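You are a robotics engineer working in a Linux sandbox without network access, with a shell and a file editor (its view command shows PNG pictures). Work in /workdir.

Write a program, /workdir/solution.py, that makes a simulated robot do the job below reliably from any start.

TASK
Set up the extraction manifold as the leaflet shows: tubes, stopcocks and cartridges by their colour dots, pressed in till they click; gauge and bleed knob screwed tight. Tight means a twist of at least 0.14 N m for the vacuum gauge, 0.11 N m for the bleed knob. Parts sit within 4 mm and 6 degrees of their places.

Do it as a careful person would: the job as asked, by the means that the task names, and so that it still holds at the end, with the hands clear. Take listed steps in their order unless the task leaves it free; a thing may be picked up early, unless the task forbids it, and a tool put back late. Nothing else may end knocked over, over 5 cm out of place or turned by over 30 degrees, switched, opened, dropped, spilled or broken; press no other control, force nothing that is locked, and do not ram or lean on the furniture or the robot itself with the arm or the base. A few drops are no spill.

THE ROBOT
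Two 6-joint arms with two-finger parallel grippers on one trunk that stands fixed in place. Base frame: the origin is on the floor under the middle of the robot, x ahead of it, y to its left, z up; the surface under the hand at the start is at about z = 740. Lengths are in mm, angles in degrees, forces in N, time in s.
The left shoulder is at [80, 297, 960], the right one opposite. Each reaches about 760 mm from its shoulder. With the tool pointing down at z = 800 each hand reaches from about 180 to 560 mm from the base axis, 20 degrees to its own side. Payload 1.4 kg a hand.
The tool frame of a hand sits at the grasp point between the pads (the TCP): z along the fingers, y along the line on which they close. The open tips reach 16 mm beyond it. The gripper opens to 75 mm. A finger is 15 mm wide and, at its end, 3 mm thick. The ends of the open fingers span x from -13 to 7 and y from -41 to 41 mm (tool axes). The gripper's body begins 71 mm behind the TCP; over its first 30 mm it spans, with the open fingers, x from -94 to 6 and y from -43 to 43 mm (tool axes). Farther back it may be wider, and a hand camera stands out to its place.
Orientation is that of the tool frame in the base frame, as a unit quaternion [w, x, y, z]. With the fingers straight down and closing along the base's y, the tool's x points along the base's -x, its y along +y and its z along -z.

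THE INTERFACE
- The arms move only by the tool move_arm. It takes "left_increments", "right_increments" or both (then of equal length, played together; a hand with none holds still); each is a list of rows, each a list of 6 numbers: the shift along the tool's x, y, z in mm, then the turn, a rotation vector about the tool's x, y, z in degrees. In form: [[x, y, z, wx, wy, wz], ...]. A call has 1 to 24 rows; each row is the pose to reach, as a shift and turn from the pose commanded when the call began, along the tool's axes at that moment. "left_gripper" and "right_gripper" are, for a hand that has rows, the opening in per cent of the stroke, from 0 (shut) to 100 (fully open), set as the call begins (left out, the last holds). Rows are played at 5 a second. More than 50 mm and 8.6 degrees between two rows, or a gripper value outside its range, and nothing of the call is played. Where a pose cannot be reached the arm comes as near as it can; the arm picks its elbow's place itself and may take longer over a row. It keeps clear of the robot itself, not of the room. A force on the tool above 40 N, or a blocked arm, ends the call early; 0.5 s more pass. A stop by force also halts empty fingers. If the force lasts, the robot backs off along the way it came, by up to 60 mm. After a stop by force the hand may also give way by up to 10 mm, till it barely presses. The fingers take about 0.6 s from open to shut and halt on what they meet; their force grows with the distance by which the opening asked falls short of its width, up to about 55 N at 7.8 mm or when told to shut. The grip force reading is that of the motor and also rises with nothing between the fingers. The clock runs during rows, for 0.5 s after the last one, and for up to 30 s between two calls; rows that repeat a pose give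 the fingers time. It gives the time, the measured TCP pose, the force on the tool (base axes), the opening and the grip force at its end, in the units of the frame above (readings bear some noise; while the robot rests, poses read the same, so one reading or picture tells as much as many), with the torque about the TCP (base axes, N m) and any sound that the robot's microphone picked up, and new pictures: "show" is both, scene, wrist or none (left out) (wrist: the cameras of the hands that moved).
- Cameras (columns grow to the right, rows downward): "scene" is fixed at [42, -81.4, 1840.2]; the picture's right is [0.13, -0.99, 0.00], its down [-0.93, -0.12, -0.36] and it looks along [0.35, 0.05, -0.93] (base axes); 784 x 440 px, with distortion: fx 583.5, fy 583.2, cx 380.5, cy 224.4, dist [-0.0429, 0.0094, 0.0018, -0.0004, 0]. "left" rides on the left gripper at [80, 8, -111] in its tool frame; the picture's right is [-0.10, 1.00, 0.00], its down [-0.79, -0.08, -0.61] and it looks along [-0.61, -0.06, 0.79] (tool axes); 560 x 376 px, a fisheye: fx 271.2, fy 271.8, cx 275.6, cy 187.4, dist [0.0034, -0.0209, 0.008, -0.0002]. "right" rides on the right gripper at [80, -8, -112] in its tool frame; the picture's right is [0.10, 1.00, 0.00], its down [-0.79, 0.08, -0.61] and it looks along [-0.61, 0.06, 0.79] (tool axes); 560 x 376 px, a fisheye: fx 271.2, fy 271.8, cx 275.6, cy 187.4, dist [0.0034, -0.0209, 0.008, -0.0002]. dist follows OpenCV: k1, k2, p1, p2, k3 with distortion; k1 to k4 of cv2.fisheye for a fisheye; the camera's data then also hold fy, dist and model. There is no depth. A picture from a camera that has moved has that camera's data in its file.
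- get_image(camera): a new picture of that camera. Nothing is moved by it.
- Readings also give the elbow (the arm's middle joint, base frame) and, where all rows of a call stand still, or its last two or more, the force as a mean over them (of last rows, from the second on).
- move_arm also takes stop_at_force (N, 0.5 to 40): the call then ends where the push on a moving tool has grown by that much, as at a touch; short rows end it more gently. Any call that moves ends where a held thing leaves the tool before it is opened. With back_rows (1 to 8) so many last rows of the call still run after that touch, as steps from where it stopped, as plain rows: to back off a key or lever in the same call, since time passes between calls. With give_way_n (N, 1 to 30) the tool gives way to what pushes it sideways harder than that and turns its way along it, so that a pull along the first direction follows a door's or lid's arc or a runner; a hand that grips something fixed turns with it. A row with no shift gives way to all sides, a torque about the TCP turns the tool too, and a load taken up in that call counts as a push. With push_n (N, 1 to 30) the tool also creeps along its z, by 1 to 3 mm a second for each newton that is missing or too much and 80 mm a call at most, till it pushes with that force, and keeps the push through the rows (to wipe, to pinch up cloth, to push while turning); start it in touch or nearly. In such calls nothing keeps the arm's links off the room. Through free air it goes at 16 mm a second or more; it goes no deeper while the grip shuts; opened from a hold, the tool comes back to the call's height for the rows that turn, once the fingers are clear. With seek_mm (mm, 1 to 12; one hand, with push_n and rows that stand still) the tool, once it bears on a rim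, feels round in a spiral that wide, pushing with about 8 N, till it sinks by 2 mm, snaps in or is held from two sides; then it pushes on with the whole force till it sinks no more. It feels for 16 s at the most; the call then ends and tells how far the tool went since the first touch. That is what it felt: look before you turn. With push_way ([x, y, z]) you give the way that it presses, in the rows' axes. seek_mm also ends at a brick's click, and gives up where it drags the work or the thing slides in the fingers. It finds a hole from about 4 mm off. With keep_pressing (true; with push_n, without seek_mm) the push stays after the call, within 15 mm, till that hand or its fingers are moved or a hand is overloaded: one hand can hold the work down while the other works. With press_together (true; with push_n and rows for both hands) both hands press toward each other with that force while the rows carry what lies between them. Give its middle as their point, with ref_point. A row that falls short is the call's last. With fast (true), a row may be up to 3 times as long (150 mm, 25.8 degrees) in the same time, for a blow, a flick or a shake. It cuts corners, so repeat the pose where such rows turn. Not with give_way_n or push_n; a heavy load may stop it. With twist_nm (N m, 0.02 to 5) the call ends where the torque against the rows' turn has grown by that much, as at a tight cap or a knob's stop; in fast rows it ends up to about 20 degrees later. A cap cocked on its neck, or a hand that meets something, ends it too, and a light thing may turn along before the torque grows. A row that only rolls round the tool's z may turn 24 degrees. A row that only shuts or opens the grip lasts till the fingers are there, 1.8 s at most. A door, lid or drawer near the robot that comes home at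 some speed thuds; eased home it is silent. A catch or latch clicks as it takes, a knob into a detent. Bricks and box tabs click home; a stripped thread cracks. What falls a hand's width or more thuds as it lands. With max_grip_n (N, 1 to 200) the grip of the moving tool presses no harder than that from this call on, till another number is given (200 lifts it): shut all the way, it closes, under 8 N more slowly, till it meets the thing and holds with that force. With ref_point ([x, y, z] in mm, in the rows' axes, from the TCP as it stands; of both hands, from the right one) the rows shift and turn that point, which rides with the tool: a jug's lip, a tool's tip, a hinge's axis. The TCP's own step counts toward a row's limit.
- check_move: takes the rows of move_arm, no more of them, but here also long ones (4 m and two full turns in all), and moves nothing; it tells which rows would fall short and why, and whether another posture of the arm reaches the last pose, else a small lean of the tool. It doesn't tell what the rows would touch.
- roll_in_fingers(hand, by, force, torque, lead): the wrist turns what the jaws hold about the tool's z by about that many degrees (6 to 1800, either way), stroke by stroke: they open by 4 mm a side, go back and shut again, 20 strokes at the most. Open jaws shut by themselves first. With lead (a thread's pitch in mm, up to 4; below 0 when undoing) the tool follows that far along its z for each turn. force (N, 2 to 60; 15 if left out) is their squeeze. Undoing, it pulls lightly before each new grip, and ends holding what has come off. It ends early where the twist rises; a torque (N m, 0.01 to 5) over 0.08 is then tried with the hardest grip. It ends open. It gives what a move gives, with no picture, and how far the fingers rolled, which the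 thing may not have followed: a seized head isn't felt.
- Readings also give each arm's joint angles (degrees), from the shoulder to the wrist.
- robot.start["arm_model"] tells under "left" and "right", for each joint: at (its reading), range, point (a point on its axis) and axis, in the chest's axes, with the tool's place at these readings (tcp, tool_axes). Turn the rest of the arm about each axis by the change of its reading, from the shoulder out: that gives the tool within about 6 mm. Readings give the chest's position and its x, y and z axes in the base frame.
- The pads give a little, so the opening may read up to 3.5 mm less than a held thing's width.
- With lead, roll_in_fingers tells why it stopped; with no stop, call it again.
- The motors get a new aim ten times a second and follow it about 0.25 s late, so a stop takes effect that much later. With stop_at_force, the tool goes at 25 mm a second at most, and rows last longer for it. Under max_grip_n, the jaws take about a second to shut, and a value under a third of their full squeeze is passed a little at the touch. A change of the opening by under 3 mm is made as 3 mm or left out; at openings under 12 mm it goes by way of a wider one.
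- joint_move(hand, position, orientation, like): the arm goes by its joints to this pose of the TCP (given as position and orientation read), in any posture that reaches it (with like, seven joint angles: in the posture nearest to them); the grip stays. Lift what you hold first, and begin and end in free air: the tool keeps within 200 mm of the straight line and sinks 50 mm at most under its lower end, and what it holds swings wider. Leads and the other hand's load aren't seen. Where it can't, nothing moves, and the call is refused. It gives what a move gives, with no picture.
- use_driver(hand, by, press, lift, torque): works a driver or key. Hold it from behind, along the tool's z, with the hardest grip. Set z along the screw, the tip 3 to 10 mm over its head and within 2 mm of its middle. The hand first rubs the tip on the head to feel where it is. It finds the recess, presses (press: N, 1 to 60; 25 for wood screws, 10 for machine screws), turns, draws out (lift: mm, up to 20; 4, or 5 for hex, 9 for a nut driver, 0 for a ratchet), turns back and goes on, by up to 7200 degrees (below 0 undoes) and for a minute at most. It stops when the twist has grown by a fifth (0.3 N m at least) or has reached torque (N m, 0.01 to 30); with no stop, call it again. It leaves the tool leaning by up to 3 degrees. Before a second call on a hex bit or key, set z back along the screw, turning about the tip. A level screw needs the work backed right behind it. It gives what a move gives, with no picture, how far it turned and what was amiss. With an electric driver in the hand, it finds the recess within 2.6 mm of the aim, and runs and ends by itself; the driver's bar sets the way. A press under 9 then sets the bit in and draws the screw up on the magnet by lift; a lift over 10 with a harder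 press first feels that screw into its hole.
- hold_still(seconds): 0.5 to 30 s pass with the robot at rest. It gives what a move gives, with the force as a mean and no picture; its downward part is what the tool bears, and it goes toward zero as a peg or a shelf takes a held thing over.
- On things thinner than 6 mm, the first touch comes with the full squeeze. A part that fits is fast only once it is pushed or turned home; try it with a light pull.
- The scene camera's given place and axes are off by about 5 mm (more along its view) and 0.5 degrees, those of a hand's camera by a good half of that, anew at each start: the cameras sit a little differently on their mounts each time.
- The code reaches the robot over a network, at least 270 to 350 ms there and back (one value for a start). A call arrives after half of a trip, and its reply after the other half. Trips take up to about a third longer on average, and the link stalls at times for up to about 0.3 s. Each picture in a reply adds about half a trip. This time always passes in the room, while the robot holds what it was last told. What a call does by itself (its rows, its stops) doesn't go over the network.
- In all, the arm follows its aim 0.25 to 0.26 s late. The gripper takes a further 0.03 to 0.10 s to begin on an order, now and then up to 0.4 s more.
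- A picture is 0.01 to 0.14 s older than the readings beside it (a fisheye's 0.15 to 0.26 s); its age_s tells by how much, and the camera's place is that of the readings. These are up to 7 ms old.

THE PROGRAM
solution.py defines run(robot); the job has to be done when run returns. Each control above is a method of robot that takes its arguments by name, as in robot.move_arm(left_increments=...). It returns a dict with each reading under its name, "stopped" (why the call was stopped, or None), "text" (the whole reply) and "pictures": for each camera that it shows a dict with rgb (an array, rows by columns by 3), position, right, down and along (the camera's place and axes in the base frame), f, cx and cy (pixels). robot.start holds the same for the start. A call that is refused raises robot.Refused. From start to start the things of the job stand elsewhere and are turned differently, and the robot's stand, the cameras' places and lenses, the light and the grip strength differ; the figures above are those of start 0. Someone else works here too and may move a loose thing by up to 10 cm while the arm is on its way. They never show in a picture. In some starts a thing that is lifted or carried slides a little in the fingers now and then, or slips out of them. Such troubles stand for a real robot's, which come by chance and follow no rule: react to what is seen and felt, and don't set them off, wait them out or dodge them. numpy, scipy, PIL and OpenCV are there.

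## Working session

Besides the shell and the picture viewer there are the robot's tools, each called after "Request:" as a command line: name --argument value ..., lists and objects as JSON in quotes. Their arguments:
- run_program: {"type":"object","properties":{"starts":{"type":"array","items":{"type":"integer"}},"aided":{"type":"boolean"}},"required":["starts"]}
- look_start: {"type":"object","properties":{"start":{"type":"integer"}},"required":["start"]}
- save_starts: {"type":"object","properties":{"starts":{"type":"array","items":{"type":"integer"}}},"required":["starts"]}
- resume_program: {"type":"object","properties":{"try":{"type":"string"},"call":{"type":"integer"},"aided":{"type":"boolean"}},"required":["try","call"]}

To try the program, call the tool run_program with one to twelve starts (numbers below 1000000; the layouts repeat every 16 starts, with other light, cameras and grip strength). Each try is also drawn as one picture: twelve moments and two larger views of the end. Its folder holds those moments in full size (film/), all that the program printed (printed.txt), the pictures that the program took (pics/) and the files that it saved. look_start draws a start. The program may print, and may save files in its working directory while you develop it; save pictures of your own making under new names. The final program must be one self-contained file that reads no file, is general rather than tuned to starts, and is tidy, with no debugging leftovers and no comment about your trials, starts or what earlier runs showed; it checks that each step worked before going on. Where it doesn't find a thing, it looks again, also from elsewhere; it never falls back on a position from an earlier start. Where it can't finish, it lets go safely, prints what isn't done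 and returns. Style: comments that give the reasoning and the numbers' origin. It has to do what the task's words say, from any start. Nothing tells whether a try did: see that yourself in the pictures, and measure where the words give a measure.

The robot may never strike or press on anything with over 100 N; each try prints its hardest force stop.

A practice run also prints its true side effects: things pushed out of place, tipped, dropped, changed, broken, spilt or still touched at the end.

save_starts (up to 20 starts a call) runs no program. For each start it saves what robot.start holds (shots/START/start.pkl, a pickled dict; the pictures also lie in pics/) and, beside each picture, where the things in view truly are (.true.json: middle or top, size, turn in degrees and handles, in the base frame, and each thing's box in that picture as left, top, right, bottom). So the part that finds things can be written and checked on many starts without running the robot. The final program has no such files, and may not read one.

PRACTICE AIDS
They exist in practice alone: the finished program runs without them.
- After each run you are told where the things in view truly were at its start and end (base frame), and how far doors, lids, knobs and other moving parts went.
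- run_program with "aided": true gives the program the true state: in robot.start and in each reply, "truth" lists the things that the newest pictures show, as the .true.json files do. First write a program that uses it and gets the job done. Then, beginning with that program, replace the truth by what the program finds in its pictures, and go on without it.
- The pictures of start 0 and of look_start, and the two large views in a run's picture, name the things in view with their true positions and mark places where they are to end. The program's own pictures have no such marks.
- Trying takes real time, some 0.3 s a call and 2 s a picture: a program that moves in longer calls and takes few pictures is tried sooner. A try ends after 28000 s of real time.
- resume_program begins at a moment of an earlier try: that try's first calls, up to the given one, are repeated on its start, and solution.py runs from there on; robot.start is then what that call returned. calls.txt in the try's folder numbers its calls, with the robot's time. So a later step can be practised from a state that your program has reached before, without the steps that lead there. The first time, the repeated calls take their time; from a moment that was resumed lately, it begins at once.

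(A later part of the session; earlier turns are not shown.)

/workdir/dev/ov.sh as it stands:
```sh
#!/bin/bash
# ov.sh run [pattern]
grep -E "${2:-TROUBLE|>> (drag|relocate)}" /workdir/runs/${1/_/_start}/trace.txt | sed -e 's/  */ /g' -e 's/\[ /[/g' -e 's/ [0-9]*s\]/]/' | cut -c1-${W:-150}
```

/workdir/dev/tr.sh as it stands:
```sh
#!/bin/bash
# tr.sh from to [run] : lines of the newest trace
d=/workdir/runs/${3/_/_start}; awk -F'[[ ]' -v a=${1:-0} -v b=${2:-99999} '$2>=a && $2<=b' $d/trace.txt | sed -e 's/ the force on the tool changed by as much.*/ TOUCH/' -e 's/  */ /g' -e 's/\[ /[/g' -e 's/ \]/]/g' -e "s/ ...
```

Request:
run_program --starts '[48,49,50,51,52,53,54,56,58,60,61,62]'

```text
start 48: the program ran to its end; ended at 1577 s after 746 calls; force stops 0; side effects: none; picture: runs/026_start48/film.png
truly, at the start (base frame, mm): manifold rack middle [443.0, -416.0, 794.0], turned -66.0 degrees; manifold lid middle [598.0, -369.0, 761.0], turned -98.0 degrees; red collection tube middle [439.0, 209.0, 794.0], turned -87.0 degrees; yellow collection tube middle [444.0, 125.0, 794.0], turned -87.0 degrees; green collection tube middle [434.0, 293.0, 794.0], turned -87.0 degrees; blue collection tube middle [441.0, 167.0, 794.0], turned -87.0 degrees; purple collection tube middle [436.0, 251.0, 794.0], turned -87.0 degrees; red stopcock middle [342.0, 161.0, 779.0], turned -87.0 degrees; red extraction cartridge middle [388.0, 248.0, 781.0], turned -87.0 degrees; yellow stopcock middle [335.0, 287.0, 779.0], turned -87.0 degrees; yellow extraction cartridge middle [393.0, 164.0, 781.0], turned -87.0 degrees; green stopcock middle [345.0, 119.0, 779.0], turned -87.0 degrees; green extraction cartridge middle [391.0, 206.0, 781.0],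 turned -87.0 degrees; blue stopcock middle [337.0, 245.0, 779.0], turned -87.0 degrees; blue extraction cartridge middle [396.0, 123.0, 781.0], turned -87.0 degrees; purple stopcock middle [340.0, 203.0, 779.0], turned -87.0 degrees
truly, at the end (base frame, mm): manifold rack middle [469.0, -85.0, 804.0], turned -85.0 degrees; manifold lid middle [468.0, -86.0, 865.0], turned -86.0 degrees; red collection tube middle [461.0, 5.0, 804.0], turned -155.0 degrees; red stopcock middle [459.0, 4.0, 896.0], turned -85.0 degrees; red extraction cartridge middle [463.0, 4.0, 942.0], turned -135.0 degrees; yellow stopcock middle [461.0, -32.0, 896.0], turned -85.0 degrees; yellow extraction cartridge middle [465.0, -32.0, 942.0], turned -123.0 degrees; green stopcock middle [464.0, -68.0, 896.0], turned -87.0 degrees; green extraction cartridge middle [467.0, -68.0, 942.0], turned -142.0 degrees; blue stopcock middle [466.0, -104.0, 896.0], turned -85.0 degrees; blue extraction cartridge middle [470.0, -104.0, 942.0], turned -136.0 degrees; purple stopcock middle [469.0, -140.0, 896.0], turned -87.0 degrees; purple extraction cartridge middle [473.0, -140.0, 943.0], turned 161.0 degrees; blanking stopper middle [475.0, -176.0, 891.0], turned -126.0 degrees; vacuum gauge middle [373.0, -60.0, 786.0], turned -21.0 degrees; bleed knob middle [377.0, -124.0, 780.0], turned -17.0 degrees
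calls 747 real 4442s cpu 81s troubles 1

start 49: the program ran to its end; ended at 1642 s after 749 calls; force stops 0; side effects: none; picture: runs/026_start49/film.png
truly, at the start (base frame, mm): manifold rack middle [404.0, -276.0, 794.0], turned 4.0 degrees; manifold lid middle [564.0, -378.0, 761.0], turned -172.0 degrees; red collection tube middle [377.0, 203.0, 794.0], turned -95.0 degrees; yellow collection tube middle [369.0, 119.0, 794.0], turned -95.0 degrees; green collection tube middle [385.0, 286.0, 794.0], turned -95.0 degrees; blue collection tube middle [373.0, 161.0, 794.0], turned -95.0 degrees; purple collection tube middle [381.0, 245.0, 794.0], turned -95.0 degrees; red stopcock middle [275.0, 170.0, 779.0], turned -95.0 degrees; red extraction cartridge middle [334.0, 249.0, 781.0], turned -95.0 degrees; yellow stopcock middle [287.0, 296.0, 779.0], turned -95.0 degrees; yellow extraction cartridge middle [326.0, 166.0, 781.0], turned -95.0 degrees; green stopcock middle [271.0, 129.0, 779.0], turned -95.0 degrees; green extraction cartridge middle [330.0, 207.0, 781.0], turned -95.0 degrees; blue stopcock middle [283.0, 254.0, 779.0], turned -95.0 degrees; blue extraction cartridge middle [322.0, 124.0, 781.0], turned -95.0 degrees; purple stopcock middle [279.0, 212.0, 779.0], turned -95.0 degrees
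truly, at the end (base frame, mm): manifold rack middle [404.0, -88.0, 804.0], turned -86.0 degrees; manifold lid middle [405.0, -90.0, 865.0], turned -87.0 degrees; red stopcock middle [397.0, -1.0, 896.0], turned -84.0 degrees; red extraction cartridge middle [341.0, 257.0, 781.0], turned -98.0 degrees; yellow stopcock middle [399.0, -36.0, 896.0], turned -89.0 degrees; yellow extraction cartridge middle [329.0, 173.0, 781.0], turned -98.0 degrees; green stopcock middle [401.0, -72.0, 896.0], turned -88.0 degrees; green extraction cartridge middle [335.0, 215.0, 781.0], turned -99.0 degrees; blue stopcock middle [284.0, 281.0, 775.0], turned -58.0 degrees; blue extraction cartridge middle [323.0, 132.0, 781.0], turned -98.0 degrees; purple stopcock middle [405.0, -144.0, 896.0], turned -88.0 degrees; purple extraction cartridge middle [395.0, 292.0, 781.0], turned 178.0 degrees; blanking stopper middle [411.0, -180.0, 891.0], turned -142.0 degrees; vacuum gauge middle [310.0, -63.0, 786.0], turned 57.0 degrees; bleed knob middle [313.0, -127.0, 780.0], turned 94.0 degrees; manifold tank middle [370.0, -91.0, 802.0], turned -87.0 degrees
 sighting in self.scan(views[-1], thing, area)[:6]]
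                                              ~~~~~~~~~^^^^^^^^^^^^^^^^^^^^^^^^
  File "solution.py", line 2512, in scan
    r=_scan(self,view,thing,*a)
  File "solution.py", line 1791, in scan
    for rest in RESTS.get(thing.kind, [pose()]) + PROPPED.get(thing.kind, []) * thing.astray:
                                                  ~~~~~~~~~~~~~~~~~~~~~~~~~~~~^~~~~~~~~~~~~~
TypeError: can't multiply sequence by non-int of type 'numpy.bool'

calls 750 real 4371s cpu 74s troubles 9

start 50: the program ran to its end; ended at 940 s after 450 calls; force stops 3, the hardest at 49 N; side effects: spe tube blue is still touched; picture: runs/026_start50/film.png
truly, at the start (base frame, mm): manifold rack middle [392.0, -434.0, 794.0], turned -84.0 degrees; manifold lid middle [640.0, -442.0, 761.0], turned 157.0 degrees; red collection tube middle [532.0, 219.0, 794.0], turned -70.0 degrees; yellow collection tube middle [561.0, 140.0, 794.0], turned -70.0 degrees; green collection tube middle [504.0, 298.0, 794.0], turned -70.0 degrees; blue collection tube middle [547.0, 180.0, 794.0], turned -70.0 degrees; purple collection tube middle [518.0, 259.0, 794.0], turned -70.0 degrees; red stopcock middle [453.0, 146.0, 779.0], turned -70.0 degrees; red extraction cartridge middle [473.0, 242.0, 781.0], turned -70.0 degrees; yellow stopcock middle [411.0, 264.0, 779.0], turned -70.0 degrees; yellow extraction cartridge middle [502.0, 163.0, 781.0], turned -70.0 degrees; green stopcock middle [468.0, 106.0, 779.0], turned -70.0 degrees; green extraction cartridge middle [487.0, 203.0, 781.0], turned -70.0 degrees; blue stopcock middle [425.0, 225.0, 779.0], turned -70.0 degrees; blue extraction cartridge middle [516.0, 124.0, 781.0], turned -70.0 degrees; purple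 stopcock middle [439.0, 185.0, 779.0], turned -70.0 degrees
truly, at the end (base frame, mm): manifold rack middle [459.0, -108.0, 804.0], turned -103.0 degrees; manifold lid middle [640.0, -442.0, 761.0], turned 157.0 degrees; red collection tube middle [532.0, 219.0, 794.0], turned -70.0 degrees; yellow collection tube middle [561.0, 140.0, 794.0], turned -70.0 degrees; green collection tube middle [504.0, 298.0, 794.0], turned -70.0 degrees; blue collection tube middle [546.0, 176.0, 851.0], turned -56.0 degrees; purple collection tube middle [446.0, -160.0, 804.0], turned -108.0 degrees; red stopcock middle [453.0, 146.0, 779.0], turned -70.0 degrees; red extraction cartridge middle [473.0, 242.0, 781.0], turned -70.0 degrees; yellow stopcock middle [410.0, 264.0, 779.0], turned -70.0 degrees; yellow extraction cartridge middle [501.0, 163.0, 781.0], turned -70.0 degrees; green stopcock middle [467.0, 106.0, 779.0], turned -70.0 degrees; green extraction cartridge middle [487.0, 203.0, 781.0], turned -70.0 degrees; blue stopcock middle [425.0, 225.0, 779.0], turned -70.0 degrees; blue extraction cartridge middle [516.0, 124.0, 781.0], turned -70.0 degrees; purple stopcock middle [439.0, 185.0, 779.0], turned -70.0 degrees
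cut off by the harness
calls 451 real 2424s cpu 59s troubles 15

start 51: the program ran to its end; ended at 1698 s after 796 calls; force stops 0; side effects: none; picture: runs/026_start51/film.png
truly, at the start (base frame, mm): manifold rack middle [409.0, -432.0, 794.0], turned 2.0 degrees; manifold lid middle [599.0, -384.0, 761.0], turned -95.0 degrees; red collection tube middle [586.0, 179.0, 794.0], turned -107.0 degrees; yellow collection tube middle [562.0, 99.0, 794.0], turned -107.0 degrees; green collection tube middle [611.0, 259.0, 794.0], turned -107.0 degrees; blue collection tube middle [574.0, 139.0, 794.0], turned -107.0 degrees; purple collection tube middle [598.0, 219.0, 794.0], turned -107.0 degrees; red stopcock middle [479.0, 168.0, 779.0], turned -107.0 degrees; red extraction cartridge middle [553.0, 233.0, 781.0], turned -107.0 degrees; yellow stopcock middle [516.0, 289.0, 779.0], turned -107.0 degrees; yellow extraction cartridge middle [528.0, 153.0, 781.0], turned -107.0 degrees; green stopcock middle [467.0, 128.0, 779.0], turned -107.0 degrees; green extraction cartridge middle [540.0, 193.0, 781.0], turned -107.0 degrees; blue stopcock middle [504.0, 248.0, 779.0], turned -107.0 degrees; blue extraction cartridge middle [516.0, 113.0, 781.0], turned -107.0 degrees; purple stopcock middle [491.0, 208.0, 779.0], turned -107.0 degrees
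truly, at the end (base frame, mm): manifold rack middle [531.0, -110.0, 804.0], turned -90.0 degrees; manifold lid middle [530.0, -111.0, 865.0], turned -90.0 degrees; red collection tube middle [532.0, -20.0, 804.0], turned -74.0 degrees; red stopcock middle [527.0, -22.0, 896.0], turned -83.0 degrees; red extraction cartridge middle [531.0, -22.0, 942.0], turned -157.0 degrees; yellow stopcock middle [527.0, -58.0, 896.0], turned -88.0 degrees; yellow extraction cartridge middle [531.0, -57.0, 942.0], turned -136.0 degrees; green stopcock middle [527.0, -94.0, 896.0], turned -87.0 degrees; green extraction cartridge middle [530.0, -93.0, 942.0], turned -136.0 degrees; blue stopcock middle [527.0, -129.0, 896.0], turned -90.0 degrees; blue extraction cartridge middle [530.0, -129.0, 942.0], turned -127.0 degrees; purple stopcock middle [527.0, -165.0, 896.0], turned -90.0 degrees; purple extraction cartridge middle [530.0, -165.0, 942.0], turned 67.0 degrees; blanking stopper middle [530.0, -201.0, 891.0], turned -139.0 degrees; vacuum gauge middle [436.0, -78.0, 786.0], turned -36.0 degrees; bleed knob middle [436.0, -142.0, 780.0], turned -129.0 degrees
calls 797 real 4709s cpu 118s troubles 2

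start 52: the program ran to its end; ended at 1820 s after 877 calls; force stops 0; side effects: none; picture: runs/026_start52/film.png
truly, at the start (base frame, mm): manifold rack middle [405.0, -302.0, 794.0], turned -91.0 degrees; manifold lid middle [579.0, -323.0, 761.0], turned 62.0 degrees; red collection tube middle [465.0, 335.0, 794.0], turned -81.0 degrees; yellow collection tube middle [478.0, 252.0, 794.0], turned -81.0 degrees; green collection tube middle [452.0, 418.0, 794.0], turned -81.0 degrees; blue collection tube middle [471.0, 294.0, 794.0], turned -81.0 degrees; purple collection tube middle [458.0, 377.0, 794.0], turned -81.0 degrees; red stopcock middle [373.0, 278.0, 779.0], turned -81.0 degrees; red extraction cartridge middle [411.0, 369.0, 781.0], turned -81.0 degrees; yellow stopcock middle [354.0, 403.0, 779.0], turned -81.0 degrees; yellow extraction cartridge middle [424.0, 286.0, 781.0], turned -81.0 degrees; green stopcock middle [380.0, 237.0, 779.0], turned -81.0 degrees; green extraction cartridge middle [417.0, 328.0, 781.0], turned -81.0 degrees; blue stopcock middle [360.0, 361.0, 779.0], turned -81.0 degrees; blue extraction cartridge middle [430.0, 245.0, 781.0], turned -81.0 degrees; purple stopcock middle [367.0, 320.0, 779.0], turned -81.0 degrees
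truly, at the end (base frame, mm): manifold rack middle [506.0, 8.0, 804.0], turned -91.0 degrees; manifold lid middle [505.0, 7.0, 865.0], turned -92.0 degrees; red collection tube middle [507.0, 98.0, 804.0], turned 178.0 degrees; red stopcock middle [505.0, 97.0, 896.0], turned -92.0 degrees; red extraction cartridge middle [509.0, 96.0, 942.0], turned -153.0 degrees; yellow stopcock middle [504.0, 61.0, 896.0], turned -89.0 degrees; yellow extraction cartridge middle [508.0, 60.0, 942.0], turned -136.0 degrees; green stopcock middle [503.0, 25.0, 896.0], turned -91.0 degrees; green extraction cartridge middle [506.0, 24.0, 942.0], turned -153.0 degrees; blue stopcock middle [502.0, -11.0, 896.0], turned -91.0 degrees; blue extraction cartridge middle [505.0, -11.0, 942.0], turned -153.0 degrees; purple stopcock middle [501.0, -47.0, 896.0], turned -91.0 degrees; purple extraction cartridge middle [504.0, -47.0, 942.0], turned -124.0 degrees; blanking stopper middle [503.0, -83.0, 891.0], turned -116.0 degrees; vacuum gauge middle [413.0, 40.0, 786.0], turned 154.0 degrees; bleed knob middle [412.0, -24.0, 780.0], turned -137.0 degrees
calls 878 real 4942s cpu 98s troubles 3

start 53: the program ran to its end; ended at 1702 s after 833 calls; force stops 0; side effects: none; picture: runs/026_start53/film.png
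truly, at the start (base frame, mm): manifold rack middle [279.0, -475.0, 794.0], turned -33.0 degrees; manifold lid middle [500.0, -504.0, 761.0], turned -112.0 degrees; red collection tube middle [539.0, 254.0, 794.0], turned -70.0 degrees; yellow collection tube middle [568.0, 175.0, 794.0], turned -70.0 degrees; green collection tube middle [511.0, 333.0, 794.0], turned -70.0 degrees; blue collection tube middle [554.0, 215.0, 794.0], turned -70.0 degrees; purple collection tube middle [525.0, 294.0, 794.0], turned -70.0 degrees; red stopcock middle [460.0, 181.0, 779.0], turned -70.0 degrees; red extraction cartridge middle [480.0, 277.0, 781.0], turned -70.0 degrees; yellow stopcock middle [417.0, 299.0, 779.0], turned -70.0 degrees; yellow extraction cartridge middle [509.0, 198.0, 781.0], turned -70.0 degrees; green stopcock middle [475.0, 141.0, 779.0], turned -70.0 degrees; green extraction cartridge middle [494.0, 238.0, 781.0], turned -70.0 degrees; blue stopcock middle [432.0, 260.0, 779.0], turned -70.0 degrees; blue extraction cartridge middle [523.0, 5.0, 749.0], turned 172.0 degrees; purple stopcock middle [446.0, 220.0, 779.0], turned -70.0 degrees
truly, at the end (base frame, mm): manifold rack middle [408.0, -96.0, 804.0], turned -96.0 degrees; manifold lid middle [406.0, -95.0, 865.0], turned -96.0 degrees; red stopcock middle [412.0, -5.0, 896.0], turned -96.0 degrees; red extraction cartridge middle [416.0, -6.0, 942.0], turned -135.0 degrees; yellow stopcock middle [409.0, -41.0, 896.0], turned -95.0 degrees; yellow extraction cartridge middle [412.0, -42.0, 942.0], turned -128.0 degrees; green stopcock middle [405.0, -77.0, 896.0], turned -95.0 degrees; green extraction cartridge middle [408.0, -77.0, 942.0], turned -157.0 degrees; blue stopcock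 middle [401.0, -112.0, 896.0], turned -96.0 degrees; blue extraction cartridge middle [404.0, -113.0, 942.0], turned 117.0 degrees; purple stopcock middle [397.0, -148.0, 896.0], turned -95.0 degrees; purple extraction cartridge middle [401.0, -149.0, 942.0], turned -120.0 degrees; blanking stopper middle [397.0, -184.0, 891.0], turned -107.0 degrees; vacuum gauge middle [318.0, -53.0, 786.0], turned 142.0 degrees; bleed knob middle [311.0, -117.0, 780.0], turned 56.0 degrees; impinger head middle [365.0, -900.0, 812.0], turned -6.0 degrees
calls 834 real 4726s cpu 85s troubles 0

start 54: the program ran to its end; ended at 1713 s after 767 calls; force stops 0; side effects: none; picture: runs/026_start54/film.png
truly, at the start (base frame, mm): manifold rack middle [433.0, -443.0, 794.0], turned -96.0 degrees; manifold lid middle [640.0, -531.0, 761.0], turned -144.0 degrees; red collection tube middle [506.0, 160.0, 794.0], turned -77.0 degrees; yellow collection tube middle [525.0, 78.0, 794.0], turned -77.0 degrees; green collection tube middle [487.0, 242.0, 794.0], turned -77.0 degrees; blue collection tube middle [516.0, 119.0, 794.0], turned -77.0 degrees; purple collection tube middle [497.0, 201.0, 794.0], turned -77.0 degrees; red stopcock middle [419.0, 97.0, 779.0], turned -77.0 degrees; red extraction cartridge middle [450.0, 190.0, 781.0], turned -77.0 degrees; yellow stopcock middle [391.0, 219.0, 779.0], turned -77.0 degrees; yellow extraction cartridge middle [469.0, 108.0, 781.0], turned -77.0 degrees; green stopcock middle [428.0, 56.0, 779.0], turned -77.0 degrees; green extraction cartridge middle [459.0, 149.0, 781.0], turned -77.0 degrees; blue stopcock middle [400.0, 178.0, 779.0], turned -77.0 degrees; blue extraction cartridge middle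 [478.0, 67.0, 781.0], turned -77.0 degrees; purple stopcock middle [409.0, 138.0, 779.0], turned -77.0 degrees
truly, at the end (base frame, mm): manifold rack middle [484.0, -174.0, 804.0], turned -93.0 degrees; manifold lid middle [483.0, -173.0, 865.0], turned -93.0 degrees; red collection tube middle [489.0, -84.0, 804.0], turned -106.0 degrees; red stopcock middle [484.0, -83.0, 896.0], turned -94.0 degrees; red extraction cartridge middle [488.0, -84.0, 942.0], turned -117.0 degrees; yellow stopcock middle [483.0, -119.0, 896.0], turned -92.0 degrees; yellow extraction cartridge middle [486.0, -119.0, 942.0], turned -98.0 degrees; green stopcock middle [481.0, -155.0, 896.0], turned -94.0 degrees; green extraction cartridge middle [484.0, -155.0, 942.0], turned -126.0 degrees; blue stopcock middle [479.0, -191.0, 896.0], turned -92.0 degrees; blue extraction cartridge middle [482.0, -191.0, 942.0], turned -136.0 degrees; purple stopcock middle [478.0, -227.0, 896.0], turned -93.0 degrees; purple extraction cartridge middle [481.0, -227.0, 942.0], turned 127.0 degrees; blanking stopper middle [479.0, -263.0, 891.0], turned -118.0 degrees; vacuum gauge middle [391.0, -137.0, 786.0], turned 147.0 degrees; bleed knob middle [388.0, -201.0, 780.0], turned 21.0 degrees
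calls 768 real 4695s cpu 83s troubles 0

start 56: the program ran to its end; ended at 1715 s after 789 calls; force stops 0; side effects: none; picture: runs/026_start56/film.png
truly, at the start (base frame, mm): manifold rack middle [543.0, -366.0, 794.0], turned 174.0 degrees; manifold lid middle [561.0, -587.0, 761.0], turned 163.0 degrees; red collection tube middle [562.0, 151.0, 794.0], turned -90.0 degrees; yellow collection tube middle [562.0, 67.0, 794.0], turned -90.0 degrees; green collection tube middle [563.0, 235.0, 794.0], turned -90.0 degrees; blue collection tube middle [562.0, 109.0, 794.0], turned -90.0 degrees; purple collection tube middle [563.0, 193.0, 794.0], turned -90.0 degrees; red stopcock middle [463.0, 110.0, 779.0], turned -90.0 degrees; red extraction cartridge middle [515.0, 194.0, 781.0], turned -90.0 degrees; yellow stopcock middle [464.0, 236.0, 779.0], turned -90.0 degrees; yellow extraction cartridge middle [514.0, 110.0, 781.0], turned -90.0 degrees; green stopcock middle [462.0, 68.0, 779.0], turned -90.0 degrees; green extraction cartridge middle [514.0, 152.0, 781.0], turned -90.0 degrees; blue stopcock middle [463.0, 194.0, 779.0], turned -90.0 degrees; blue extraction cartridge middle [514.0, 68.0, 781.0], turned -90.0 degrees; purple stopcock middle [463.0, 152.0, 779.0], turned -90.0 degrees
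truly, at the end (base frame, mm): manifold rack middle [538.0, -175.0, 804.0], turned -95.0 degrees; manifold lid middle [538.0, -176.0, 865.0], turned -95.0 degrees; red stopcock middle [542.0, -86.0, 896.0], turned -95.0 degrees; red extraction cartridge middle [546.0, -87.0, 942.0], turned -120.0 degrees; yellow stopcock middle [539.0, -122.0, 896.0], turned -96.0 degrees; yellow extraction cartridge middle [542.0, -122.0, 942.0], turned -114.0 degrees; green stopcock middle [536.0, -158.0, 896.0], turned -97.0 degrees; green extraction cartridge middle [540.0, -158.0, 942.0], turned -124.0 degrees; blue stopcock middle [534.0, -194.0, 896.0], turned -96.0 degrees; blue extraction cartridge middle [537.0, -194.0, 942.0], turned -149.0 degrees; purple stopcock middle [531.0, -230.0, 896.0], turned -95.0 degrees; purple extraction cartridge middle [534.0, -230.0, 942.0], turned 52.0 degrees; blanking stopper middle [531.0, -266.0, 891.0], turned -124.0 degrees; vacuum gauge middle [447.0, -137.0, 786.0], turned -93.0 degrees; bleed knob middle [442.0, -201.0, 780.0], turned 174.0 degrees; gauge holder middle [330.0, -280.0, 748.0], turned -99.0 degrees
calls 790 real 4668s cpu 96s troubles 2

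start 58: the program ran to its end; ended at 1538 s after 738 calls; force stops 0; side effects: none; picture: runs/026_start58/film.png
truly, at the start (base frame, mm): manifold rack middle [459.0, -393.0, 794.0], turned -92.0 degrees; manifold lid middle [595.0, -300.0, 761.0], turned -109.0 degrees; red collection tube middle [520.0, 315.0, 794.0], turned -84.0 degrees; yellow collection tube middle [529.0, 231.0, 794.0], turned -84.0 degrees; green collection tube middle [512.0, 398.0, 794.0], turned -84.0 degrees; blue collection tube middle [525.0, 273.0, 794.0], turned -84.0 degrees; purple collection tube middle [516.0, 356.0, 794.0], turned -84.0 degrees; red stopcock middle [426.0, 263.0, 779.0], turned -84.0 degrees; red extraction cartridge middle [468.0, 351.0, 781.0], turned -84.0 degrees; yellow stopcock middle [413.0, 388.0, 779.0], turned -84.0 degrees; yellow extraction cartridge middle [477.0, 268.0, 781.0], turned -84.0 degrees; green stopcock middle [430.0, 221.0, 779.0], turned -84.0 degrees; green extraction cartridge middle [473.0, 310.0, 781.0], turned -84.0 degrees; blue stopcock middle [417.0, 346.0, 779.0], turned -84.0 degrees; blue extraction cartridge middle [608.0, 150.0, 749.0], turned 21.0 degrees; purple stopcock middle [422.0, 304.0, 779.0], turned -84.0 degrees
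truly, at the end (base frame, mm): manifold rack middle [541.0, -28.0, 804.0], turned -91.0 degrees; manifold lid middle [541.0, -28.0, 865.0], turned -92.0 degrees; red stopcock middle [542.0, 62.0, 896.0], turned -91.0 degrees; red extraction cartridge middle [545.0, 61.0, 942.0], turned -122.0 degrees; yellow stopcock middle [540.0, 26.0, 896.0], turned -92.0 degrees; yellow extraction cartridge middle [543.0, 26.0, 942.0], turned -110.0 degrees; green stopcock middle [539.0, -10.0, 896.0], turned -91.0 degrees; green extraction cartridge middle [542.0, -10.0, 942.0], turned -138.0 degrees; blue stopcock middle [537.0, -46.0, 896.0], turned -92.0 degrees; blue extraction cartridge middle [540.0, -46.0, 942.0], turned 80.0 degrees; purple stopcock middle [536.0, -82.0, 896.0], turned -92.0 degrees; purple extraction cartridge middle [539.0, -82.0, 942.0], turned -140.0 degrees; blanking stopper middle [538.0, -118.0, 891.0], turned -124.0 degrees; vacuum gauge middle [450.0, 7.0, 786.0], turned -115.0 degrees; bleed knob middle [447.0, -57.0, 780.0], turned -122.0 degrees; impinger bottle middle [442.0, -825.0, 788.0], turned -92.0 degrees
calls 739 real 4329s cpu 83s troubles 0

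start 60: the program ran to its end; ended at 1635 s after 774 calls; force stops 0; side effects: none; picture: runs/026_start60/film.png
truly, at the start (base frame, mm): manifold rack middle [441.0, -376.0, 794.0], turned -81.0 degrees; manifold lid middle [606.0, -191.0, 761.0], turned 98.0 degrees; red collection tube middle [522.0, 210.0, 794.0], turned -64.0 degrees; yellow collection tube middle [559.0, 135.0, 794.0], turned -64.0 degrees; green collection tube middle [484.0, 285.0, 794.0], turned -64.0 degrees; blue collection tube middle [540.0, 172.0, 794.0], turned -64.0 degrees; purple collection tube middle [503.0, 248.0, 794.0], turned -64.0 degrees; red stopcock middle [452.0, 128.0, 779.0], turned -64.0 degrees; red extraction cartridge middle [460.0, 226.0, 781.0], turned -64.0 degrees; yellow stopcock middle [395.0, 241.0, 779.0], turned -64.0 degrees; yellow extraction cartridge middle [497.0, 151.0, 781.0], turned -64.0 degrees; green stopcock middle [470.0, 91.0, 779.0], turned -64.0 degrees; green extraction cartridge middle [479.0, 189.0, 781.0], turned -64.0 degrees; blue stopcock middle [414.0, 203.0, 779.0], turned -64.0 degrees; blue extraction cartridge middle [516.0, 113.0, 781.0], turned -64.0 degrees; purple stopcock middle [433.0, 166.0, 779.0], turned -64.0 degrees
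truly, at the end (base frame, mm): manifold rack middle [481.0, -115.0, 804.0], turned -88.0 degrees; manifold lid middle [478.0, -117.0, 865.0], turned -88.0 degrees; red collection tube middle [479.0, -26.0, 804.0], turned -129.0 degrees; red stopcock middle [472.0, -27.0, 896.0], turned -89.0 degrees; red extraction cartridge middle [475.0, -27.0, 942.0], turned -109.0 degrees; yellow stopcock middle [473.0, -63.0, 896.0], turned -88.0 degrees; yellow extraction cartridge middle [477.0, -63.0, 942.0], turned -93.0 degrees; green stopcock middle [474.0, -99.0, 896.0], turned -89.0 degrees; green extraction cartridge middle [478.0, -99.0, 942.0], turned -138.0 degrees; blue stopcock middle [476.0, -135.0, 896.0], turned -88.0 degrees; blue extraction cartridge middle [479.0, -135.0, 942.0], turned -127.0 degrees; purple stopcock middle [477.0, -171.0, 896.0], turned -88.0 degrees; purple extraction cartridge middle [480.0, -171.0, 942.0], turned 43.0 degrees; blanking stopper middle [481.0, -206.0, 891.0], turned -48.0 degrees; vacuum gauge middle [385.0, -88.0, 786.0], turned 49.0 degrees; bleed knob middle [387.0, -152.0, 780.0], turned 82.0 degrees
calls 775 real 4603s cpu 101s troubles 0

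start 61: the program ran to its end; ended at 1625 s after 808 calls; force stops 0; side effects: none; picture: runs/026_start61/film.png
truly, at the start (base frame, mm): manifold rack middle [407.0, -270.0, 794.0], turned -80.0 degrees; manifold lid middle [566.0, -225.0, 761.0], turned -110.0 degrees; red collection tube middle [461.0, 364.0, 794.0], turned -88.0 degrees; yellow collection tube middle [464.0, 280.0, 794.0], turned -88.0 degrees; green collection tube middle [457.0, 448.0, 794.0], turned -88.0 degrees; blue collection tube middle [462.0, 322.0, 794.0], turned -88.0 degrees; purple collection tube middle [459.0, 406.0, 794.0], turned -88.0 degrees; red stopcock middle [363.0, 318.0, 779.0], turned -88.0 degrees; red extraction cartridge middle [411.0, 404.0, 781.0], turned -88.0 degrees; yellow stopcock middle [358.0, 444.0, 779.0], turned -88.0 degrees; yellow extraction cartridge middle [414.0, 320.0, 781.0], turned -88.0 degrees; green stopcock middle [365.0, 276.0, 779.0], turned -88.0 degrees; green extraction cartridge middle [413.0, 362.0, 781.0], turned -88.0 degrees; blue stopcock middle [360.0, 402.0, 779.0], turned -88.0 degrees; blue extraction cartridge middle [416.0, 278.0, 781.0], turned -88.0 degrees; purple stopcock middle [361.0, 360.0, 779.0], turned -88.0 degrees
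truly, at the end (base frame, mm): manifold rack middle [459.0, 74.0, 804.0], turned -84.0 degrees; manifold lid middle [458.0, 72.0, 865.0], turned -85.0 degrees; red collection tube middle [450.0, 162.0, 804.0], turned 176.0 degrees; red stopcock middle [446.0, 161.0, 896.0], turned -84.0 degrees; red extraction cartridge middle [450.0, 161.0, 942.0], turned -161.0 degrees; yellow stopcock middle [450.0, 125.0, 896.0], turned -87.0 degrees; yellow extraction cartridge middle [453.0, 126.0, 942.0], turned -147.0 degrees; green stopcock middle [453.0, 89.0, 896.0], turned -83.0 degrees; green extraction cartridge middle [457.0, 89.0, 942.0], turned -140.0 degrees; blue stopcock middle [456.0, 53.0, 896.0], turned -83.0 degrees; blue extraction cartridge middle [460.0, 54.0, 942.0], turned -150.0 degrees; purple stopcock middle [460.0, 18.0, 896.0], turned -82.0 degrees; purple extraction cartridge middle [463.0, 18.0, 942.0], turned -120.0 degrees; blanking stopper middle [467.0, -18.0, 891.0], turned -140.0 degrees; vacuum gauge middle [362.0, 94.0, 786.0], turned -158.0 degrees; bleed knob middle [369.0, 30.0, 780.0], turned -148.0 degrees
calls 809 real 4595s cpu 86s troubles 1

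start 62: the program ran to its end; ended at 1668 s after 762 calls; force stops 0; side effects: none; picture: runs/026_start62/film.png
truly, at the start (base frame, mm): manifold rack middle [469.0, -500.0, 794.0], turned -71.0 degrees; manifold lid middle [687.0, -448.0, 761.0], turned 46.0 degrees; red collection tube middle [546.0, 225.0, 794.0], turned -88.0 degrees; yellow collection tube middle [549.0, 141.0, 794.0], turned -88.0 degrees; green collection tube middle [542.0, 309.0, 794.0], turned -88.0 degrees; blue collection tube middle [547.0, 183.0, 794.0], turned -88.0 degrees; purple collection tube middle [544.0, 267.0, 794.0], turned -88.0 degrees; red stopcock middle [448.0, 179.0, 779.0], turned -88.0 degrees; red extraction cartridge middle [496.0, 265.0, 781.0], turned -88.0 degrees; yellow stopcock middle [443.0, 305.0, 779.0], turned -88.0 degrees; yellow extraction cartridge middle [499.0, 181.0, 781.0], turned -88.0 degrees; green stopcock middle [450.0, 137.0, 779.0], turned -88.0 degrees; green extraction cartridge middle [498.0, 223.0, 781.0], turned -88.0 degrees; blue stopcock middle [445.0, 263.0, 779.0], turned -88.0 degrees; blue extraction cartridge middle [501.0, 139.0, 781.0], turned -88.0 degrees; purple stopcock middle [446.0, 221.0, 779.0], turned -88.0 degrees
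truly, at the end (base frame, mm): manifold rack middle [512.0, -86.0, 804.0], turned -83.0 degrees; manifold lid middle [510.0, -86.0, 865.0], turned -83.0 degrees; red collection tube middle [501.0, 4.0, 804.0], turned -164.0 degrees; red stopcock middle [497.0, 3.0, 896.0], turned -82.0 degrees; red extraction cartridge middle [501.0, 3.0, 942.0], turned -134.0 degrees; yellow stopcock middle [501.0, -33.0, 896.0], turned -82.0 degrees; yellow extraction cartridge middle [504.0, -32.0, 942.0], turned -108.0 degrees; green stopcock middle [505.0, -68.0, 896.0], turned -83.0 degrees; green extraction cartridge middle [508.0, -68.0, 942.0], turned -134.0 degrees; blue stopcock middle [509.0, -104.0, 896.0], turned -81.0 degrees; blue extraction cartridge middle [512.0, -104.0, 942.0], turned -134.0 degrees; purple stopcock middle [513.0, -140.0, 896.0], turned -83.0 degrees; purple extraction cartridge middle [516.0, -140.0, 942.0], turned 115.0 degrees; blanking stopper middle [520.0, -175.0, 891.0], turned -103.0 degrees; vacuum gauge middle [414.0, -64.0, 786.0], turned -64.0 degrees; bleed knob middle [421.0, -127.0, 780.0], turned -99.0 degrees
calls 763 real 4637s cpu 92s troubles 0
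```

```bash
cd /workdir/dev; for s in 48 49 50 51 52 56 61; do echo "== $s"; ./ov.sh 026_$s | cut -c1-160; done
```

```text
== 48
[364] >> relocate tray
[367] TROUBLE the tray was not seen where it had been
[380] >> drag lid@bench[602.1 -382.1 739.1]
[392] >> relocate lid
== 49
[591] TROUBLE the blue stopcock was not heard to click
[630] TROUBLE the fingers missed the yellow stopcock
[638] TROUBLE the fingers missed the yellow stopcock
[645] TROUBLE the fingers missed the yellow stopcock
[653] TROUBLE the fingers missed the yellow stopcock
[660] TROUBLE the fingers missed the yellow stopcock
[668] TROUBLE the fingers missed the yellow stopcock
[676] TROUBLE the fingers missed the yellow stopcock
[742] TROUBLE the fingers missed the blue stopcock
[743] >> relocate blue stopcock
== 50
[136] TROUBLE the fingers slipped off the gauge
[174] TROUBLE the fingers do not get round the knob
[189] TROUBLE the fingers do not get round the gauge
[203] TROUBLE the fingers do not get round the knob
[219] TROUBLE the fingers do not get round the gauge
[234] TROUBLE the fingers do not get round the knob
[332] TROUBLE the rack does not go in
[434] TROUBLE the right arm falls short
[442] TROUBLE the right arm falls short
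[443] TROUBLE the right arm falls short
[446] TROUBLE the right arm falls short
[447] TROUBLE the right arm falls short
[448] TROUBLE the right arm falls short
[449] TROUBLE the right arm falls short
[450] TROUBLE the right arm falls short
== 51
[76] >> relocate gauge
[85] TROUBLE the gauge was not seen where it had been
[412] >> drag lid@bench[593.6 -379.8 739. ]
[422] >> relocate lid
[614] TROUBLE the red stopcock was not heard to click
== 52
[426] >> relocate tray
[429] TROUBLE the tray was not seen where it had been
[445] TROUBLE the left arm falls short
[445] TROUBLE the purple cartridge lies badly in the hand
== 56
[127] >> relocate knob
[130] TROUBLE the knob was not seen where it had been
[252] >> relocate tray
[258] TROUBLE the tray was not seen where it had been
== 61
[400] >> relocate purple cartridge
[403] TROUBLE the purple cartridge was not seen where it had been
```

```bash
cd /workdir/dev; cat st.sh; ./st.sh 572 640 026_49 | cut -c1-230
```

```text
#!/bin/bash
# st.sh from to run : compact move lines (at, F, T, gap)
W=400 ./tr.sh $1 $2 $3 | sed -E -e 's/ [0-9]+s\]/]/' -e 's/ d \[[^]]*\] err/ e/' -e 's/max_grip_n/G/; s/stop_at_force/S/; s/open: /o/' -e 's/stopped in row [0-9]+ \([a-z]+ hand\)://' -e 's/ sp \[[^]]*\]//' | cut -c1-${W:-150}
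[572] l 2 e [29.8 -33.6 28.8] 12.1 at [402.2 -94.9 898.6] F [-2.1 0.6 27.1] T [-40 -31 -1] gap 10.8 
[573] l 2 e [23.2 -23. 25.2] 9.3 at [402.6 -96.3 904.7] F [0.4 1.4 22.8] T [-26 -25 -2] gap 10.8 
[574] l 2 e [13.2 -15.3 17.8] 5.8 at [405.6 -97.6 908.5] F [-2.7 2.7 14.7] T [-19 -9 -1] gap 10.8 
[575] l 2 e [10.7 -13.2 10.8] 4.8 at [405.5 -98.7 911.1] F [-0.1 -0.9 5.5] T [-7 -11 -4] gap 10.6 
[576] l 2 e [4.8 -5.6 4.8] 2.0 at [406.2 -99.7 912.5] F [-1. 0.6 2.3] T [-8 -5 0] gap 10.4 
[576] offset [-8.1 3.3 -6.8]
[576] offset [-8.1 3.3 -6.8]
[577] l 6 e [0.9 0. 1.6] 0.4 at [407. -99.7 941.9] F [-2.2 1.9 0.1] T [0 4 2] gap 10.3 
[578] l 3 e [-0.7 0.2 -0.6] 0.5 at [411.6 -102.3 937.6] F [0.7 -1.2 0.4] T [0 4 -1] gap 10.3 
[579] look l d [0. 0.6 0.2 -0. -0. -0.] lid:126/78 tank:12/100 stand:75/96 leaflet:37/100 HELD?
[579] offset [-1.1 0.7 17.9]
[580] l 4 e [0.3 -0.2 1.9] 0.4 at [414.1 -104.1 933.6] F [0.2 0.2 1.5] T [1 2 2] gap 10.3 {S: 8}
[581] l 3 e [0.5 0.3 -1.5] 0.2 at [414.4 -103.4 927.7] F [0.7 -2.4 0.8] T [4 2 3] gap 10.3 {S: 8}
[581] offset [1.6 -0.6 8.5]
[582] l 1 e [0.6 0.1 -1.1] 0.2 at [414. -104.1 927.6] F [-0.3 1.1 0.1] T [1 -1 -1] gap 10.3 {S: 8}
[582] offset [1.1 -1.5 8.4]
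[583] l 4 e [-0.6 0.1 0.6] 0.2 at [414. -103.1 922.8] F [1.8 -1.9 0.7] T [2 5 0] gap 10.3 
[584] l 2 e [-0.1 0.5 1.9] 0.4 at [412.5 -103.7 919.1] F [0.8 -0.6 -0.5] T [1 -1 2] gap 10.3 
[585] l 2 e [2.7 -1.9 5.9] 1.2 at [408.4 -99.8 912.8] F [-1.3 1.3 2.9] T [-3 -5 -2] gap 10.3 
[586] l 2 e [12.6 -12.5 14.7] 5.4 at [407.1 -99.2 910.8] F [0.3 -1.5 11.8] T [-18 -18 0] gap 10.3 
[587] l 2 e [1.9 0.6 2.8] 0.7 at [409.8 -101.9 913.] F [-0.3 0.6 4.7] T [-7 -4 -1] gap 10.3 
[588] l 2 e [1.1 1.2 1.5] 0.3 at [412.1 -105.8 917.8] F [-2.3 3.1 -1.2] T [-5 -1 2] gap 10.3 
[588] offset [-1.3 -3.4 -1.4]
[588] offset [-1.3 -3.4 -1.4]
[588] >> release off [-1.3 -3.4 -1.4] tilt 1.4
[589] l 1 e [0.1 0.5 0.4] 0.3 at [412. -105.4 918.3] F [3.6 -2.5 0.9] T [4 0 3] gap 10.3 
[590] l 1 e [0.2 0. 2.3] 0.4 at [413. -105.1 920.1] F [-0.6 1. -1.] T [-3 1 1] gap 28.3 {o28.0}
[591] l 4 e [-0.6 0.1 -1.] 0.2 at [412.4 -105. 949.1] F [-2.2 3. -1.7] T [-1 -1 4] gap 28.3 
[591] TROUBLE the blue stopcock was not heard to click
[591] CHECKPOINT fit_on_lid green stopcock
[591] >> seize green stopcock@tray[63. -48. 22.] right lean15 tilt0 h29
[592] l 4 e [0.4 -0.9 -1.9] 0.2 at [399.5 -89.6 982.2] F [0.2 0. -0.4] T [-2 1 -1] gap 28.3 
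[593] l 23 e [0.7 0.3 -1.1] 0.2 at [458.4 401.7 991.8] F [1.8 -0.6 0.5] T [-1 1 3] gap 28.3 
[594] l 16 e [0.8 -0.9 -0.8] 0.3 at [276.8 556.5 975.9] F [0.8 -0.1 0.] T [2 1 1] gap 28.3 
[595] r 23 e [-0.1 1.3 0.9] 0.4 at [384.8 -84.4 959.] F [0.9 0.8 0.9] T [-2 -2 -1] gap 28.1 
[596] r 12 e [0.3 -0.5 0.2] 0.5 at [247.2 64.3 947.4] F [-0.9 -0.6 -0.6] T [-3 0 4] gap 28.1 
[597] r 8 e [-0.7 -0.7 0.9] 0.3 at [279.1 128.3 828.2] F [-0.7 -1.2 -0.5] T [-4 -2 1] gap 28.1 {o28.0}
[598] look r d [-0.3 -0.5 0.2 -0.1 0. 0.] tray:194/92 lid:33/80 tank:24/62
[599] r 3 e [0.8 0.3 0.2] 0.4 at [280.3 129.6 815.4] F [-0.5 -1.9 0.8] T [-2 1 0] gap 28.1 
[600] r 5 e [-0.2 0.3 0.3] 0.4 at [279.3 129.7 797.6] F [-0.5 -1. -0.1] T [2 0 3] gap 28.1 {S: 6}
[601] r 1 e [-0.2 0.1 0.3] 0.3 at [279.3 129.4 797.6] F [0.4 0.9 -0.3] T [-3 1 0] gap 10.3 {G: 200, o0.0}
[602] r 4 e [-0.2 0.5 -2.1] 0.3 at [279.2 129.9 825.5] F [0.1 1. 0.5] T [-1 0 1] gap 10.3 
[602] >> put green stopcock@lid[-18. 0. 35.]
[603] r 6 e [-0.4 -1.1 -0.8] 0.2 at [278.8 48.8 839.7] F [0.1 1. -1.5] T [-3 2 -3] gap 10.3 
[604] r 9 e [0.4 -0.5 -1.5] 0.4 at [331.2 -35.9 967.9] F [0.5 1. -0.3] T [-1 -1 0] gap 10.3 
[605] r 6 e [0.9 0.1 0.3] 0.2 at [411.2 -69.5 944.7] F [-1.7 -1.8 -0.9] T [-2 1 3] gap 10.3 
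[606] look r d [-0.4 0.1 -0.6 0.1 -0. -0.] lid:169/67 tray:276/90 tank:11/100 leaflet:51/89 HELD [0.1 -0.1 -0. 0. -0.4 1.] 16 0.55
[607] r 4 e [0.5 0.5 -0.2] 0.2 at [410.8 -69.1 933.2] F [0. -0.5 0.9] T [-1 0 0] gap 10.3 
[608] look r d [-0.1 0.5 0.1 -0. 0.1 -0.] lid:170/67 tray:277/91 tank:13/100 leaflet:42/84 HELD [0. -0. -0. -0.1 -0.4 1.3] 15 0.52
[608] offset [-0. 0.9 18.3]
[609] r 3 e [-0.8 -0. -0.5] 0.1 at [409.6 -69.6 926.4] F [0.2 1.1 0.1] T [0 4 -4] gap 10.3 {S: 8}
[610] r 2 e [-0.3 -0.4 0.4] 0.1 at [410.1 -69.9 924.8] F [0.4 -0.6 -0.2] T [2 1 -2] gap 10.3 {S: 8}
[610] offset [-0.3 -0.3 10.4]
[611] r 5 e [-0.2 -0.6 0.6] 0.2 at [410.2 -70.1 917.9] F [-0.4 -0.3 0.4] T [-2 1 1] gap 10.3 
[612] r 2 e [2.9 2. 1.8] 1.1 at [409.1 -70.4 915.2] F [-0.3 -0.4 2.4] T [0 -1 -1] gap 10.3 
[613] r 2 e [6.4 4.9 5.] 2.5 at [408.6 -70.5 914.3] F [1.1 0.7 8.4] T [3 1 -1] gap 10.3 
[614] r 2 e [5.4 3.4 6.6] 2.1 at [408.8 -70.2 913.7] F [0.1 -1.1 11.6] T [1 0 3] gap 10.3 
[615] r 2 e [8.1 6.7 8.] 3.2 at [408.8 -70.2 912.5] F [-0.5 0.1 11.5] T [8 -15 0] gap 10.3 heard: snap
[616] r 2 e [10.3 6.9 11.] 3.9 at [408.4 -70.7 911.8] F [1.1 0.9 20.9] T [8 -16 3] gap 10.3 
[617] r 2 e [0.2 1.6 5.3] 0.6 at [409. -69.8 913.1] F [-2.9 -2.3 9.1] T [15 -14 5] gap 10.3 
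[618] r 2 e [4.6 4.5 1.9] 1.5 at [409. -70.2 914.1] F [-1.4 1.6 1.4] T [8 -15 1] gap 10.3 
[618] offset [-1.6 -1. -0.3]
[618] offset [-1.6 -1. -0.3]
[618] >> release off [-1.6 -1. -0.3] tilt 0.9
[619] r 1 e [0.3 0.4 0.3] 0.2 at [409.3 -69.8 914.4] F [-0.7 -1.7 -1.] T [10 -14 0] gap 10.3 
[620] r 1 e [0.2 0.6 -0.2] 0.4 at [409.4 -69.8 913.9] F [0. 1. -0.3] T [1 1 1] gap 28.1 {o28.0}
[621] r 4 e [-0.2 -0. -1.6] 0.2 at [409.2 -69.9 942.3] F [-0.8 -0.9 -0.9] T [1 -1 -1] gap 28.1 
[621] CHECKPOINT fit_on_lid yellow stopcock
[621] >> seize yellow stopcock@tray[-105. -48. 22.] left lean15 tilt0 h29
[622] r 4 e [0.1 0.6 -0.7] 0.2 at [392. -81.2 976.5] F [0.4 0.6 -0.3] T [-3 1 0] gap 28.1 
[623] r 23 e [0.1 -0.9 1.4] 0.3 at [307. -536.1 979.] F [0.5 0.3 -0.4] T [1 2 -5] gap 28.1 
[624] r 5 e [0.7 -0.1 1.6] 0.3 at [276.7 -557.5 978.2] F [-0.3 0. 0.9] T [-1 -1 0] gap 28.1 
[625] l 18 e [0.2 0.6 -0.3] 0.2 at [295.3 298.3 827.3] F [-0.3 0.3 0.1] T [-2 0 1] gap 28.3 {o28.0}
[626] look l d [-0.8 -0.8 0.9 -0. -0. -0.] tank:32/94 tray:114/62
[627] l 2 e [0.7 -0.8 1.] 0.4 at [295.5 297.3 816.6] F [-0.5 -0.5 0.4] T [0 0 0] gap 28.3 
[628] l 5 e [-0.8 0.4 -0.7] 0.6 at [294.1 298.3 796.9] F [1.6 -0.5 -0.7] T [-2 3 1] gap 28.3 {S: 6}
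[629] l 1 e [-2.1 -1.4 -0.7] 1.4 at [292.8 296.5 797.] F [-1. -1.3 3.3] T [-7 -1 -4] gap 21.3 {G: 200, o0.0}
[630] l 1 e [-2.4 -0.1 -0.8] 1.0 at [292.5 298.2 796.8] F [-0.2 -0.1 0.1] T [-2 2 1] gap 28.1 {o28.0}
[630] TROUBLE the fingers missed the yellow stopcock
[631] l 1 e [-0.5 0.9 -0.7] 0.5 at [292. 298.7 796.1] F [-0.7 -0.8 0.4] T [4 0 2] gap 28.1 
[632] l 4 e [-0.8 0.4 -0.4] 0.1 at [291.3 299. 826.3] F [-0.5 -0.6 -1.3] T [2 -5 2] gap 28.1 
[632] >> seize yellow stopcock@tray[-105. -48. 22.] left lean15 tilt0 h29
[633] l 3 e [-0.6 -0.5 -0.4] 0.3 at [294.2 297.4 827.1] F [0. 0.9 0.6] T [-4 0 -2] gap 28.1 {o28.0}
[634] look l d [0.2 -0.9 -0.4 0. -0. -0.1] tank:30/88 tray:117/65
[635] l 3 e [0.6 1.3 0.7] 0.4 at [296.2 299.9 816.2] F [0.9 -0.3 0.4] T [1 3 -1] gap 28.1 
[636] l 5 e [0. -0.1 0.2] 0.3 at [295.6 298.6 797.8] F [-0.3 -0.7 0.8] T [-1 3 2] gap 28.1 {S: 6}
[637] l 1 e [-1. -1.7 0.2] 0.9 at [294.6 296.5 797.9] F [-0.4 -0.3 2.3] T [-3 1 -5] gap 20.7 {G: 200, o0.0}
[638] l 1 e [-0.9 -1.2 0.3] 0.8 at [294.7 296.9 798.] F [-0.6 -0.6 1.3] T [-2 3 -4] gap 27.7 {o28.0}
[638] TROUBLE the fingers missed the yellow stopcock
[639] l 4 e [-0. -0. -1.1] 0.7 at [294.7 297.9 826.] F [-1.4 0.8 -1.5] T [-3 -6 -2] gap 27.7 
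[639] >> seize yellow stopcock@tray[-105. -48. 22.] left lean15 tilt0 h29
[640] l 8 e [0.9 -0.1 -0.4] 0.4 at [296.3 297.7 827.1] F [-0.9 0.4 0.4] T [-1 -2 -3] gap 27.7 {o28.0}
```

```bash
cd /workdir/dev; W=210 ./st.sh 490 571 026_49 | grep -E "look|>>|offset|G: 200|heard|CHECK" | cut -c1-200; ls ../runs/026_start49 | head -5; cat mo.py
```

```text
[495] look r d [-0.2 -0.4 -0.1 -0.1 -0. 0.] rack:93/67 tray:292/86 lid:47/90
[498] r 1 e [0.1 0.3 -0.2] 0.2 at [275.7 87.7 797.] F [-1.2 -0.3 1.6] T [1 1 2] gap 10.3 {G: 200, o0.0}
[499] >> put purple stopcock@lid[54. 0. 35.]
[503] look r d [-0.6 0.2 -0.5 0. -0.1 -0.1] lid:158/76 tray:303/80 tank:20/100 leaflet:55/90 HELD [-0.6 -0.1 -0.3 -0. -0.6 -0.9] 19 0.66
[505] look r d [-0.3 -0.3 0.2 0. -0. 0.] lid:155/76 tray:297/78 tank:19/95 leaflet:51/91 HELD [-0.6 -0. -0.3 -0.2 -0.5 -0.5] 15 0.52
[505] offset [0.7 -0.1 19.5]
[507] offset [-0.3 0.3 9.4]
[514] r 2 e [12.9 4.5 10.8] 4.1 at [413.6 -141.1 911.4] F [0. 0. 19.9] T [8 -13 2] gap 10.3 heard: snap
[519] offset [0.7 -0.6 0.3]
[519] offset [0.7 -0.6 0.3]
[519] >> release off [0.7 -0.6 0.3] tilt 0.6
[522] CHECKPOINT fit_on_lid blue stopcock
[522] >> seize blue stopcock@tray[-63. -48. 22.] left lean25 tilt0 h31
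[527] look l d [-0.2 0. 0.3 0. 0. -0.] tray:223/83 tank:17/89
[530] l 1 e [0.6 -0.2 -0.4] 0.4 at [290. 258.1 802.4] F [-1. 0.4 0.6] T [-5 4 0] gap 10.1 {G: 200, o0.0}
[531] >> put blue stopcock@lid[18. 0. 35.]
[534] look l d [-0.2 -0.3 -0.7 -0. -0.1 -0.] lid:143/72 stand:51/94 leaflet:45/83 HELD?
[536] look l d [0.4 -0. 0.2 -0. -0. 0.] lid:143/71 stand:53/95 HELD [-2.8 -0.6 -0.8 -0.5 1.8 11.8] 14 0.44
[538] offset [0.5 -0.2 11.3]
[549] offset [-11.1 11.7 -4.7]
[549] offset [-11.1 11.7 -4.7]
[552] look l d [-0.3 0. -0.6 -0. -0. 0.] lid:137/81 stand:77/99 leaflet:36/100 HELD?
[554] look l d [0.1 0.4 0.3 -0. 0. 0.] lid:132/81 tank:13/100 stand:76/97 leaflet:36/100 HELD?
[554] offset [-0. 2. 17.2]
[556] offset [-0.6 -0.1 8.2]
[557] offset [0.3 -1.7 10.8]
[558] offset [-1.3 1.2 7.1]
calls.txt
f0048.jpg
f0051.jpg
f0053.jpg
f0056.jpg
import sys,glob,cv2,numpy as np
# mo.py run cols scale n1 n2 ... : montage of overlay pictures (r prefix = raw)
d='/workdir/runs/'+sys.argv[1].replace('_','_start'); cols=int(sys.argv[2]); crop=sys.argv[3]; ims=[]
for a in sys.argv[4:]:
    if a[0]=='r':
        im=cv2.imread(sorted(glob.glob(f'{d}/pics/{int(a[1:]):03d}_*.png'))[0]); im=cv2.resize(im[::-1,::-1] if im.shape[1]==560 else im,(1120,752),interpolation=cv2.INTER_CUBIC)
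    else: im=cv2.imread(f'{d}/f{int(a):04d}.jpg')
    im=im[260:752,280:840].copy() if crop=='c' else cv2.resize(im,None,fx=float(crop),fy=float(crop),interpolation=cv2.INTER_AREA)
    cv2.putText(im,a,(4,18),0,.6,(0,255,255),2); ims.append(im)
while len(ims)%cols: ims.append(0*ims[0])
cv2.imwrite('/workdir/v/a.png',np.vstack([np.hstack(ims[i:i+cols]) for i in range(0,len(ims),cols)]))
```

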